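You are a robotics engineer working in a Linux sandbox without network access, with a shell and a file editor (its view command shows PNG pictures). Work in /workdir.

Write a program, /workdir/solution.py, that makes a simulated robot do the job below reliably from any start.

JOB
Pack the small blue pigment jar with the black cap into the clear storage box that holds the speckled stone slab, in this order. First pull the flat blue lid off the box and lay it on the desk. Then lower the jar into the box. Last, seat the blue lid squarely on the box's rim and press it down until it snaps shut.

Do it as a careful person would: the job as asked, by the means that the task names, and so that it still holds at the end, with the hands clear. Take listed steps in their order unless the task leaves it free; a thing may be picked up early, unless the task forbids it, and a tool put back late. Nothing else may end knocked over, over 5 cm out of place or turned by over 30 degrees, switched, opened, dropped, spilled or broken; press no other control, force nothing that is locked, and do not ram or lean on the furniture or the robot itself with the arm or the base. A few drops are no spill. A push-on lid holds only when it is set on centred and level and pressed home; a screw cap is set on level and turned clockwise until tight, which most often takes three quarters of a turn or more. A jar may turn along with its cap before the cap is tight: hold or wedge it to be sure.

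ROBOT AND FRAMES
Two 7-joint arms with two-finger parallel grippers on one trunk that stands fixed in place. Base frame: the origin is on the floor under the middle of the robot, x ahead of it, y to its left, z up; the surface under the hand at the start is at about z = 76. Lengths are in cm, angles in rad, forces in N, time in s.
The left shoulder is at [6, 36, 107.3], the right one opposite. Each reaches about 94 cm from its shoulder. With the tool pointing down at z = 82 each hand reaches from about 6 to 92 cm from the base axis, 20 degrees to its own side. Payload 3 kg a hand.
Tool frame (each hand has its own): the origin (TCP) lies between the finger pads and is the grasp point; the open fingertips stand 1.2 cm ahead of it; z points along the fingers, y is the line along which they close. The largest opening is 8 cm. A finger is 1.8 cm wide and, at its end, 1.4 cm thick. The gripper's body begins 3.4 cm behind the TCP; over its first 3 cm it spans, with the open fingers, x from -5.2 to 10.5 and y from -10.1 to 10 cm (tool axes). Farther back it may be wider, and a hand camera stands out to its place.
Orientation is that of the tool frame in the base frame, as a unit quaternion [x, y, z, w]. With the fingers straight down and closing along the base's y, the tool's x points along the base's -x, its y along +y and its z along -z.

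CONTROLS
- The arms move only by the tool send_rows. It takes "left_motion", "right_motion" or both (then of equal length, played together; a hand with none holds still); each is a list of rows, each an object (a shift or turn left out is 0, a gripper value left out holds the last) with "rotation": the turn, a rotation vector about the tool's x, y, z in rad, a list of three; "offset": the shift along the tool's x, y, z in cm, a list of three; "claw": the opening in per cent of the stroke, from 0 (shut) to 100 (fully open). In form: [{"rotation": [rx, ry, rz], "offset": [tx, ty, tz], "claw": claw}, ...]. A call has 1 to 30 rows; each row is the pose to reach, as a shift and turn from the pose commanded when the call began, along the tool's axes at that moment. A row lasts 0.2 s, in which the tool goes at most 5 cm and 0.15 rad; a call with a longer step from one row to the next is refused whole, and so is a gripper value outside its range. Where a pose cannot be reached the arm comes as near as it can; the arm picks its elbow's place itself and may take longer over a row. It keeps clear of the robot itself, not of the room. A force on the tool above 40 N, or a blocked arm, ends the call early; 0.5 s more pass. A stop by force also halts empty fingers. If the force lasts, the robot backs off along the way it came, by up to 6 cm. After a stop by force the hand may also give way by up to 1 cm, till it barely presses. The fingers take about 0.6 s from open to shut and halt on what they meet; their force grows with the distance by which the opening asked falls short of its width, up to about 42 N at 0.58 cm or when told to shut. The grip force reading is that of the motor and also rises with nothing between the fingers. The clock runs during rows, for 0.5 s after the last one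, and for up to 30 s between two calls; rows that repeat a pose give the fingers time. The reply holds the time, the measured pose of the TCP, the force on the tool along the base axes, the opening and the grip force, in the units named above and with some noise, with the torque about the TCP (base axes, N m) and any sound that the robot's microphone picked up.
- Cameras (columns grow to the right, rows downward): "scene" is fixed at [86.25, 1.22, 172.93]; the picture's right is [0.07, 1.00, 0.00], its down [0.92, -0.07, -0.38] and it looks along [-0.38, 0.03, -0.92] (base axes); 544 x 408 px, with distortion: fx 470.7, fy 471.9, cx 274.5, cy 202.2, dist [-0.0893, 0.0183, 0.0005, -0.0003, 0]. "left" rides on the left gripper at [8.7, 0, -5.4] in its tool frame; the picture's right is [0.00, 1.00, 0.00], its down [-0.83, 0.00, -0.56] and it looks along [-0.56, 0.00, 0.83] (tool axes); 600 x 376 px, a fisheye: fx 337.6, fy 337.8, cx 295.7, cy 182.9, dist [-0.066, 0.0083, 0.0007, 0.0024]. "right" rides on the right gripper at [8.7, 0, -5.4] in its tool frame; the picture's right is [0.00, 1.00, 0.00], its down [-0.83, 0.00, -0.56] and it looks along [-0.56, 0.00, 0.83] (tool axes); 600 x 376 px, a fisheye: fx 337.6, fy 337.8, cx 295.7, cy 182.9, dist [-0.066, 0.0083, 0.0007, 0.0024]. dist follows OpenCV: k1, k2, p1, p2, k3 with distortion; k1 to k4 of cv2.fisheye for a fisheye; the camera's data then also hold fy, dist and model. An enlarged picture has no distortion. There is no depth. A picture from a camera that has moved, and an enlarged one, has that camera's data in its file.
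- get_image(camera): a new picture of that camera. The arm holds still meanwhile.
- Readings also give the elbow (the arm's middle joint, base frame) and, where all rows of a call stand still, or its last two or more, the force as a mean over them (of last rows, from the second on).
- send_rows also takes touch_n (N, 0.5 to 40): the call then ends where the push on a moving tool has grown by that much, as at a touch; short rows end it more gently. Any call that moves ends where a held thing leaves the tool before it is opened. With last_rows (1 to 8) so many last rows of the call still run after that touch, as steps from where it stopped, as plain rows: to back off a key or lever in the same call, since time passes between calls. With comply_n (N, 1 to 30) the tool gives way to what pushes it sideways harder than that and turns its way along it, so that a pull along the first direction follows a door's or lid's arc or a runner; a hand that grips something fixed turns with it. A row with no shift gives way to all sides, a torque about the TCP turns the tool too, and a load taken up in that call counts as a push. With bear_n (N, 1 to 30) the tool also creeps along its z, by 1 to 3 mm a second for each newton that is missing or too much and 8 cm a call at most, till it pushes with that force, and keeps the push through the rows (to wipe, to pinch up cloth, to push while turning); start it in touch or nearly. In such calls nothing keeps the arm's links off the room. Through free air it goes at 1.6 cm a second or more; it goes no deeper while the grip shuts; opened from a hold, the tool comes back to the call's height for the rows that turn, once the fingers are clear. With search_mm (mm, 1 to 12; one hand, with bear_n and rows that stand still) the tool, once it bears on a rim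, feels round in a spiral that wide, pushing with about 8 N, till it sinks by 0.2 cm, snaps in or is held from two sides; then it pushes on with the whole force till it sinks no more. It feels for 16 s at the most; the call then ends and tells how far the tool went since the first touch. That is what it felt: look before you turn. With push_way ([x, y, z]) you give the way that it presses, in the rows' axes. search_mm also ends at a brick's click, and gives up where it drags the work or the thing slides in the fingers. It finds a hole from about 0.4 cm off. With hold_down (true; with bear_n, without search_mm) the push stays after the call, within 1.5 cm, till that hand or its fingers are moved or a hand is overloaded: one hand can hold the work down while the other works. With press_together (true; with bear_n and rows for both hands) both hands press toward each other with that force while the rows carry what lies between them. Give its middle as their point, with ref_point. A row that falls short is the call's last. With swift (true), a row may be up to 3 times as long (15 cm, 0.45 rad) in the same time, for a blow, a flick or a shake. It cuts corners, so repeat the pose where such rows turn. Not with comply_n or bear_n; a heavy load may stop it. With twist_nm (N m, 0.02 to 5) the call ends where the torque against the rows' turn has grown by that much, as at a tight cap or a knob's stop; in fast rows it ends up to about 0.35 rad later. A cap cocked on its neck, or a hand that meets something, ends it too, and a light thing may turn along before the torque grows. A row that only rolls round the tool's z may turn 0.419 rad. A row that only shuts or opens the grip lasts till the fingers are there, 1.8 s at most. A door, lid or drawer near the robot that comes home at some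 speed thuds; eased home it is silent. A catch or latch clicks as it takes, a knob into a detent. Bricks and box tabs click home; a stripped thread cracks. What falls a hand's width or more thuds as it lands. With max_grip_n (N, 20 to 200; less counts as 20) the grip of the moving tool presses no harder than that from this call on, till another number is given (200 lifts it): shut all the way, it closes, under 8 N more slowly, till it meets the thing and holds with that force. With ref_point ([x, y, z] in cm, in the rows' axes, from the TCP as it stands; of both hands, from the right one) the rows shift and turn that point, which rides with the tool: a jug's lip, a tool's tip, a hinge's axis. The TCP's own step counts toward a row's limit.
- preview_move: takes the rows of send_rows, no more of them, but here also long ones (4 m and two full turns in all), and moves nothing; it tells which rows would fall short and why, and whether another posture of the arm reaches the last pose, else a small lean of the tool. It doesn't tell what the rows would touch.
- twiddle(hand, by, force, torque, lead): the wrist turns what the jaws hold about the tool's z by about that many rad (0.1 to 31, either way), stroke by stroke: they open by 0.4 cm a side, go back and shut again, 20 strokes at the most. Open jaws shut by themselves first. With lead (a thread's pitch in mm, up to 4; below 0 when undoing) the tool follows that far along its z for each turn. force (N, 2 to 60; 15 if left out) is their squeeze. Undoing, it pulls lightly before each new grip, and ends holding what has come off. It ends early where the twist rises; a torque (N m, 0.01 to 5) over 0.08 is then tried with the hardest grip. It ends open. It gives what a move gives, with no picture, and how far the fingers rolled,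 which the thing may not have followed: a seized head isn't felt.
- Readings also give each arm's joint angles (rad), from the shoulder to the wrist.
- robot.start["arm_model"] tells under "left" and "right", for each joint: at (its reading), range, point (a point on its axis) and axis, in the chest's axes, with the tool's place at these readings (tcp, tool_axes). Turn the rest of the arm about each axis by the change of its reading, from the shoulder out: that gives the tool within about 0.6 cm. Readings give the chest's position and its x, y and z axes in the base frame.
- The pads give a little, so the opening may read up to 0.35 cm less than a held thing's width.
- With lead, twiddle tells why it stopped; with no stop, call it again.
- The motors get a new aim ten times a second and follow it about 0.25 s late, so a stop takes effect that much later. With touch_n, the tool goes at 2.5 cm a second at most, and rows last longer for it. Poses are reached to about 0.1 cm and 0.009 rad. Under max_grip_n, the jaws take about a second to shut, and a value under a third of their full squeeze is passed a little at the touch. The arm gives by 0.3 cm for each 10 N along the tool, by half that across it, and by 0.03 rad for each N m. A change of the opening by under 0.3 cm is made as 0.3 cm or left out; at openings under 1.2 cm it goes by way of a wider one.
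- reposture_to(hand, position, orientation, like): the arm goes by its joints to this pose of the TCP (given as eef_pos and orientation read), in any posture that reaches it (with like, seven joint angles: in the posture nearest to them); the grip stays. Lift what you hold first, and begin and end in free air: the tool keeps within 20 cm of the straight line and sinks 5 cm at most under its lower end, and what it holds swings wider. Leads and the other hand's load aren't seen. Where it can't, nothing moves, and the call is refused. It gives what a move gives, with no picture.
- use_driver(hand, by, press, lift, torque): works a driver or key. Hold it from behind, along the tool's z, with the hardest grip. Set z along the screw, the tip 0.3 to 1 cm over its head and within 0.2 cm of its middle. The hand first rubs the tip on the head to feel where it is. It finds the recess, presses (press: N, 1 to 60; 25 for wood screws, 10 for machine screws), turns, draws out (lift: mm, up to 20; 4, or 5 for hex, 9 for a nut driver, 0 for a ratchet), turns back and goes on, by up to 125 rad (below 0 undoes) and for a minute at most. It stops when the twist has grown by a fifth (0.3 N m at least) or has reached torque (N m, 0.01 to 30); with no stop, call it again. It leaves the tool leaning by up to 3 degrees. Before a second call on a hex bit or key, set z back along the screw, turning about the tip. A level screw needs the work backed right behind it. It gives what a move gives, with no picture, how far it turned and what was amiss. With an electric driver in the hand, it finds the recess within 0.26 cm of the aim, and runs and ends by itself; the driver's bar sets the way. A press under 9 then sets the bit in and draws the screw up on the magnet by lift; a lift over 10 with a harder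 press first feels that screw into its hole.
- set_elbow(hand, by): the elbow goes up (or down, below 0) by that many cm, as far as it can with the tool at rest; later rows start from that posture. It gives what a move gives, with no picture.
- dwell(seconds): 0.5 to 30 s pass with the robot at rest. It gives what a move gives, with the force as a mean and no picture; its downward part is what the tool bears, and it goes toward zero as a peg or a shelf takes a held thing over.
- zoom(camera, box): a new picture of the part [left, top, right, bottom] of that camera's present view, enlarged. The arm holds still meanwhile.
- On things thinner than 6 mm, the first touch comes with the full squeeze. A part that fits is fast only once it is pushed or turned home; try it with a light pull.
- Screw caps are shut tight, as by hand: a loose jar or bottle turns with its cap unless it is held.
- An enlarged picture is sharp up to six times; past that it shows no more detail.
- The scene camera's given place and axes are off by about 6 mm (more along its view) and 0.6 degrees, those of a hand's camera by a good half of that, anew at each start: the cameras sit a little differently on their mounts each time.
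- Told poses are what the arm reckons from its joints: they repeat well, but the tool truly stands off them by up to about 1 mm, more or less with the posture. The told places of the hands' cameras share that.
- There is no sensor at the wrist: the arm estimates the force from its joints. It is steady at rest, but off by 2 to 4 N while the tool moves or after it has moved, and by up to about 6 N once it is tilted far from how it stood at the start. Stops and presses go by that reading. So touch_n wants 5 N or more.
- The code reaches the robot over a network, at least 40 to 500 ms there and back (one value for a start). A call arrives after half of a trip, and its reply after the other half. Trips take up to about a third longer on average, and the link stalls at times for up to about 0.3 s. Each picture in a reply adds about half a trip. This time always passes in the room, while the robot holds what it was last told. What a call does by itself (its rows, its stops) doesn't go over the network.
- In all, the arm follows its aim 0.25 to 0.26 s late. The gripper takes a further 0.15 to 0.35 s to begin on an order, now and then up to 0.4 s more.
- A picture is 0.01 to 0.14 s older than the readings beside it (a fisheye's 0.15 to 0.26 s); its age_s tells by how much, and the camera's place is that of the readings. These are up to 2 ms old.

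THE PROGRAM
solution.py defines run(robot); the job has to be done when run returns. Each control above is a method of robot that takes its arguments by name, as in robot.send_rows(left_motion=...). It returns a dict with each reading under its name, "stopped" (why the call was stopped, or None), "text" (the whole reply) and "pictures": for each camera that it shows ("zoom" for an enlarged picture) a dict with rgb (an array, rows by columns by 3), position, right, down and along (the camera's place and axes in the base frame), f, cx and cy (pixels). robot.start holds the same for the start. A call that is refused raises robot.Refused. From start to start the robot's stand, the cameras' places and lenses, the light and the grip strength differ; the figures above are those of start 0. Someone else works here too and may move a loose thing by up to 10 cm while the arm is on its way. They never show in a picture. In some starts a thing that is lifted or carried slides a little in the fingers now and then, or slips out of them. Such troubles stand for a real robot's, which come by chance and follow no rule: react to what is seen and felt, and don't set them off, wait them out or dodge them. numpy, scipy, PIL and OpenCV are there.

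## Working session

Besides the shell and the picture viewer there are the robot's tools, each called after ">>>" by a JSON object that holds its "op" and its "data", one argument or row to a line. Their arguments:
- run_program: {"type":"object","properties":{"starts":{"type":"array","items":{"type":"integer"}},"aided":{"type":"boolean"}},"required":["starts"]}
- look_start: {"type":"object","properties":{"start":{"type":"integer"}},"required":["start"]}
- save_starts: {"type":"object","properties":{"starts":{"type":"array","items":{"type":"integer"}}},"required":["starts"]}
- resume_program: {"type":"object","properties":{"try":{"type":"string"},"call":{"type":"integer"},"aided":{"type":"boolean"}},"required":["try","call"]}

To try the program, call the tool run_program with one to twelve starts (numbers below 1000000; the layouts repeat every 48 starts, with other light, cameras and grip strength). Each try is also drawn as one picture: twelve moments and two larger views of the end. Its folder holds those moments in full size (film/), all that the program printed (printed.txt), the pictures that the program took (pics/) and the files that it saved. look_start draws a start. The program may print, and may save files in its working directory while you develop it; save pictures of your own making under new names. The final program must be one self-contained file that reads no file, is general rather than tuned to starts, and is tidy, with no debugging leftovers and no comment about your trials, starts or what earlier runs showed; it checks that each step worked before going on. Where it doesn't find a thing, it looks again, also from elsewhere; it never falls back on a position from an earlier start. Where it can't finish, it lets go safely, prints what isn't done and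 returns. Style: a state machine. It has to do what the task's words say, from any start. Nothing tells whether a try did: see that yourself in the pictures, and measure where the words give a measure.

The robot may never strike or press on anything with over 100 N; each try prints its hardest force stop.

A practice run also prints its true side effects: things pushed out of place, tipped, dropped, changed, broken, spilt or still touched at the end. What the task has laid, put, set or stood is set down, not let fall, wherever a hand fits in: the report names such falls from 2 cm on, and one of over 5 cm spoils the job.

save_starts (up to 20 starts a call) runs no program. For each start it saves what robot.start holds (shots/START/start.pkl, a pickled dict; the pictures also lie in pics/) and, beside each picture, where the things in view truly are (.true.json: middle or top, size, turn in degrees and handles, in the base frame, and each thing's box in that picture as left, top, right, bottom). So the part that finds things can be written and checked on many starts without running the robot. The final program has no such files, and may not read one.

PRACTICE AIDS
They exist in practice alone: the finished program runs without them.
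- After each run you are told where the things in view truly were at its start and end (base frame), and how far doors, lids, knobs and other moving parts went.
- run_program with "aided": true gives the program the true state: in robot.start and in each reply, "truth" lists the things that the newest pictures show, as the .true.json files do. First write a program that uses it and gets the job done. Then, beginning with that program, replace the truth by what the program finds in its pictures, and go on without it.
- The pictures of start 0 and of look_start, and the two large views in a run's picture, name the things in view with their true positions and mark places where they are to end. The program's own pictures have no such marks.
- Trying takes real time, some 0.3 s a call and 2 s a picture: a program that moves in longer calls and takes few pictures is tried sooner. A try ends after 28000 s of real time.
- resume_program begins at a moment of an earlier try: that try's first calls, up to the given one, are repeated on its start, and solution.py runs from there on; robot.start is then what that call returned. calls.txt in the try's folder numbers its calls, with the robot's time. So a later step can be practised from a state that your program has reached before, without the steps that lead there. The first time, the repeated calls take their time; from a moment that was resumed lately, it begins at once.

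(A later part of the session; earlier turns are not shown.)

View /tmp/m.png

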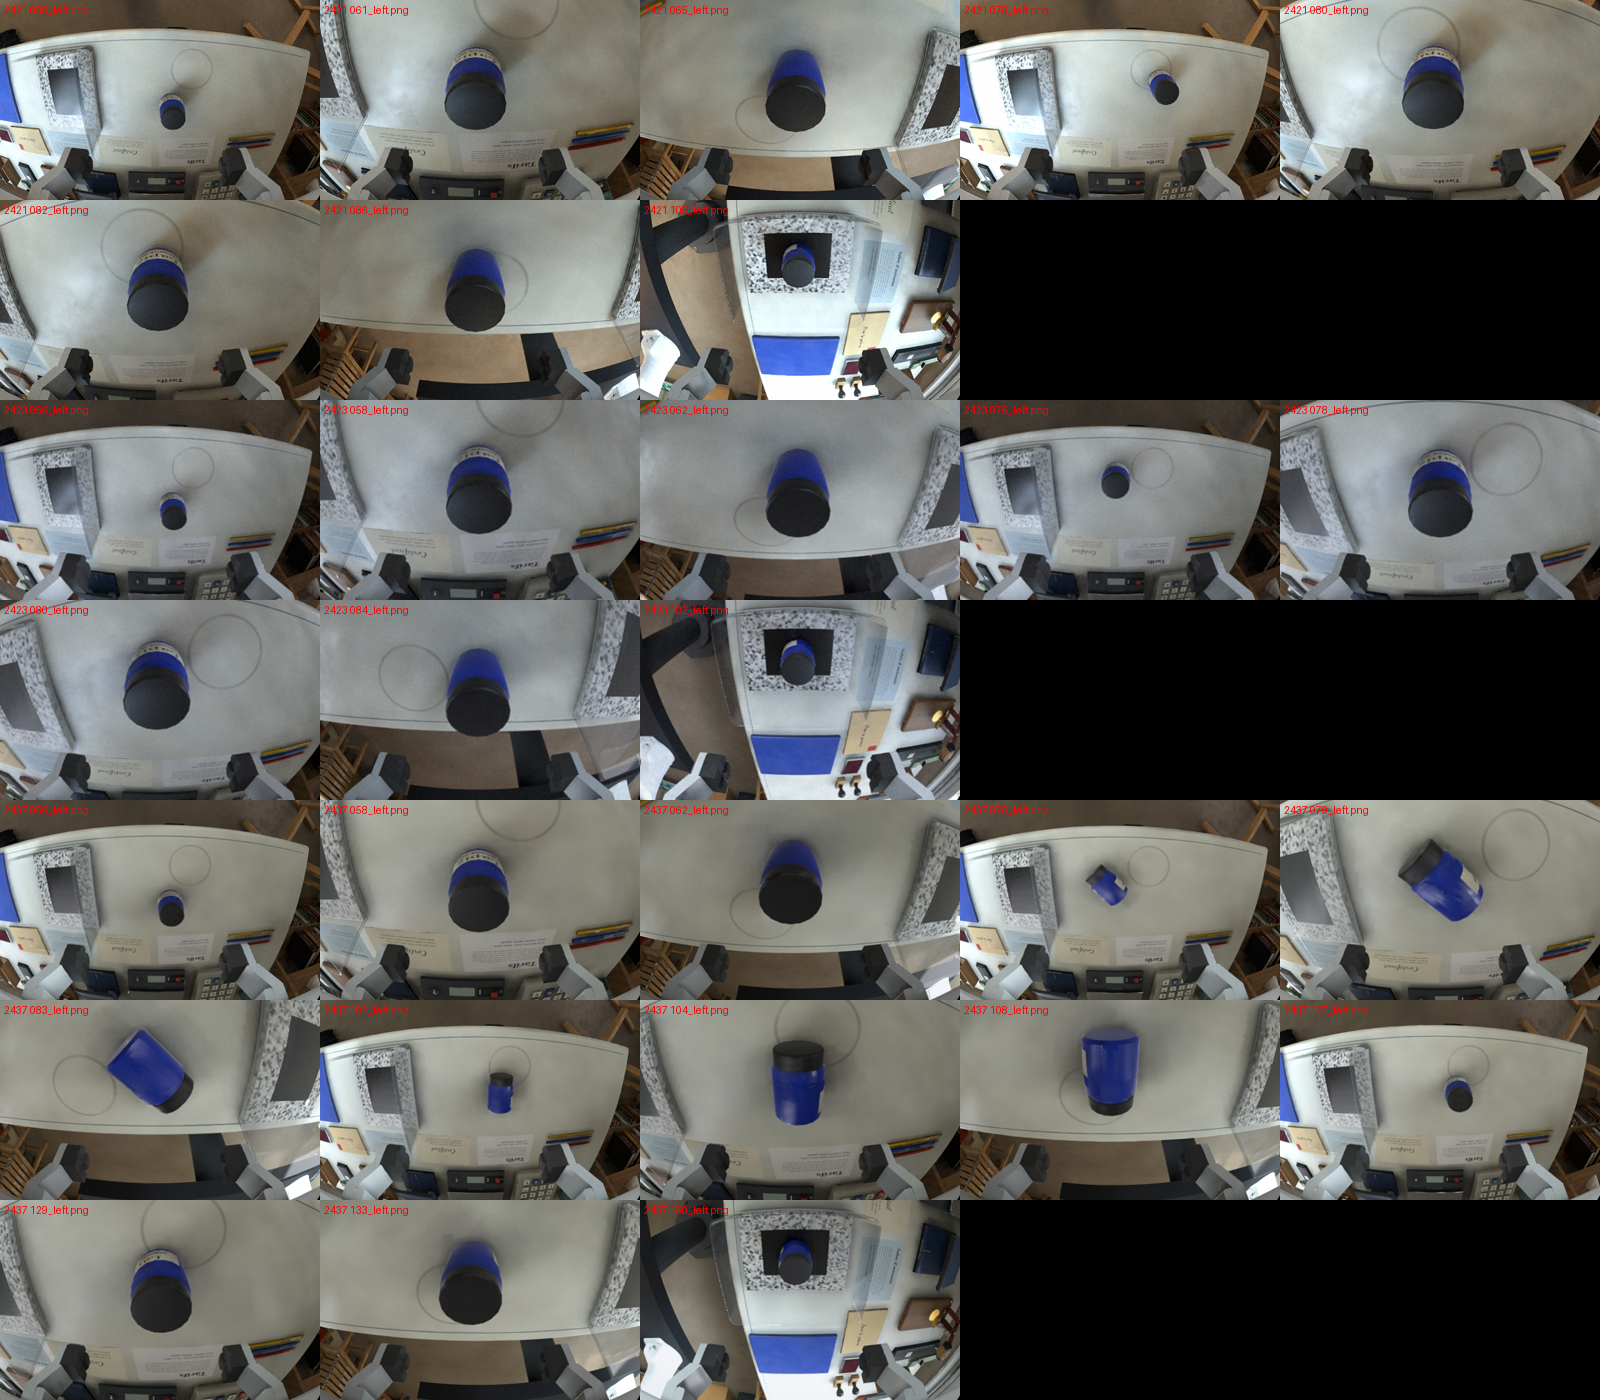

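View /workdir/runs/038_start2437/film.png

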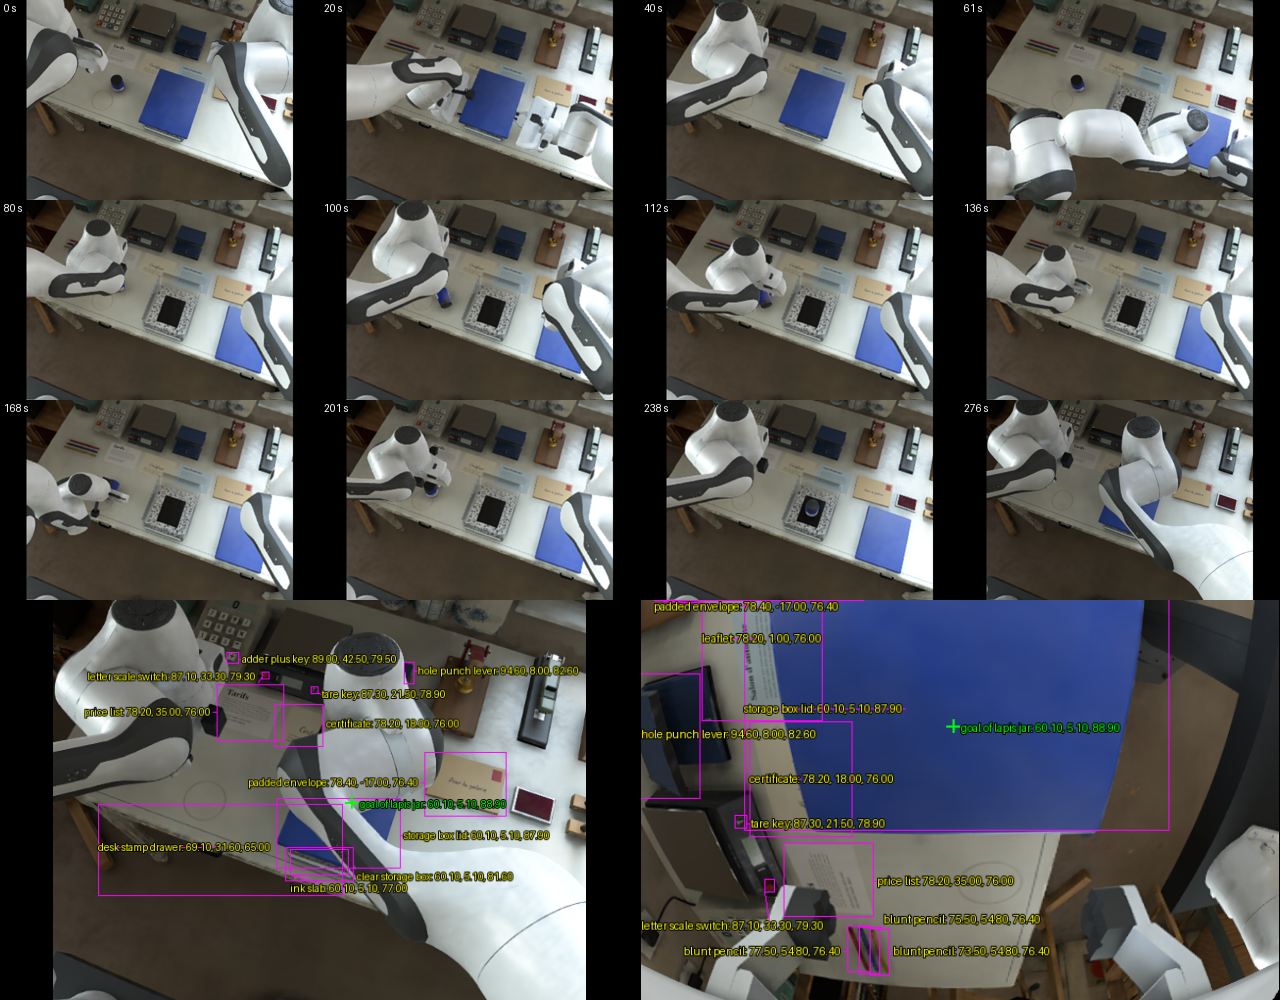

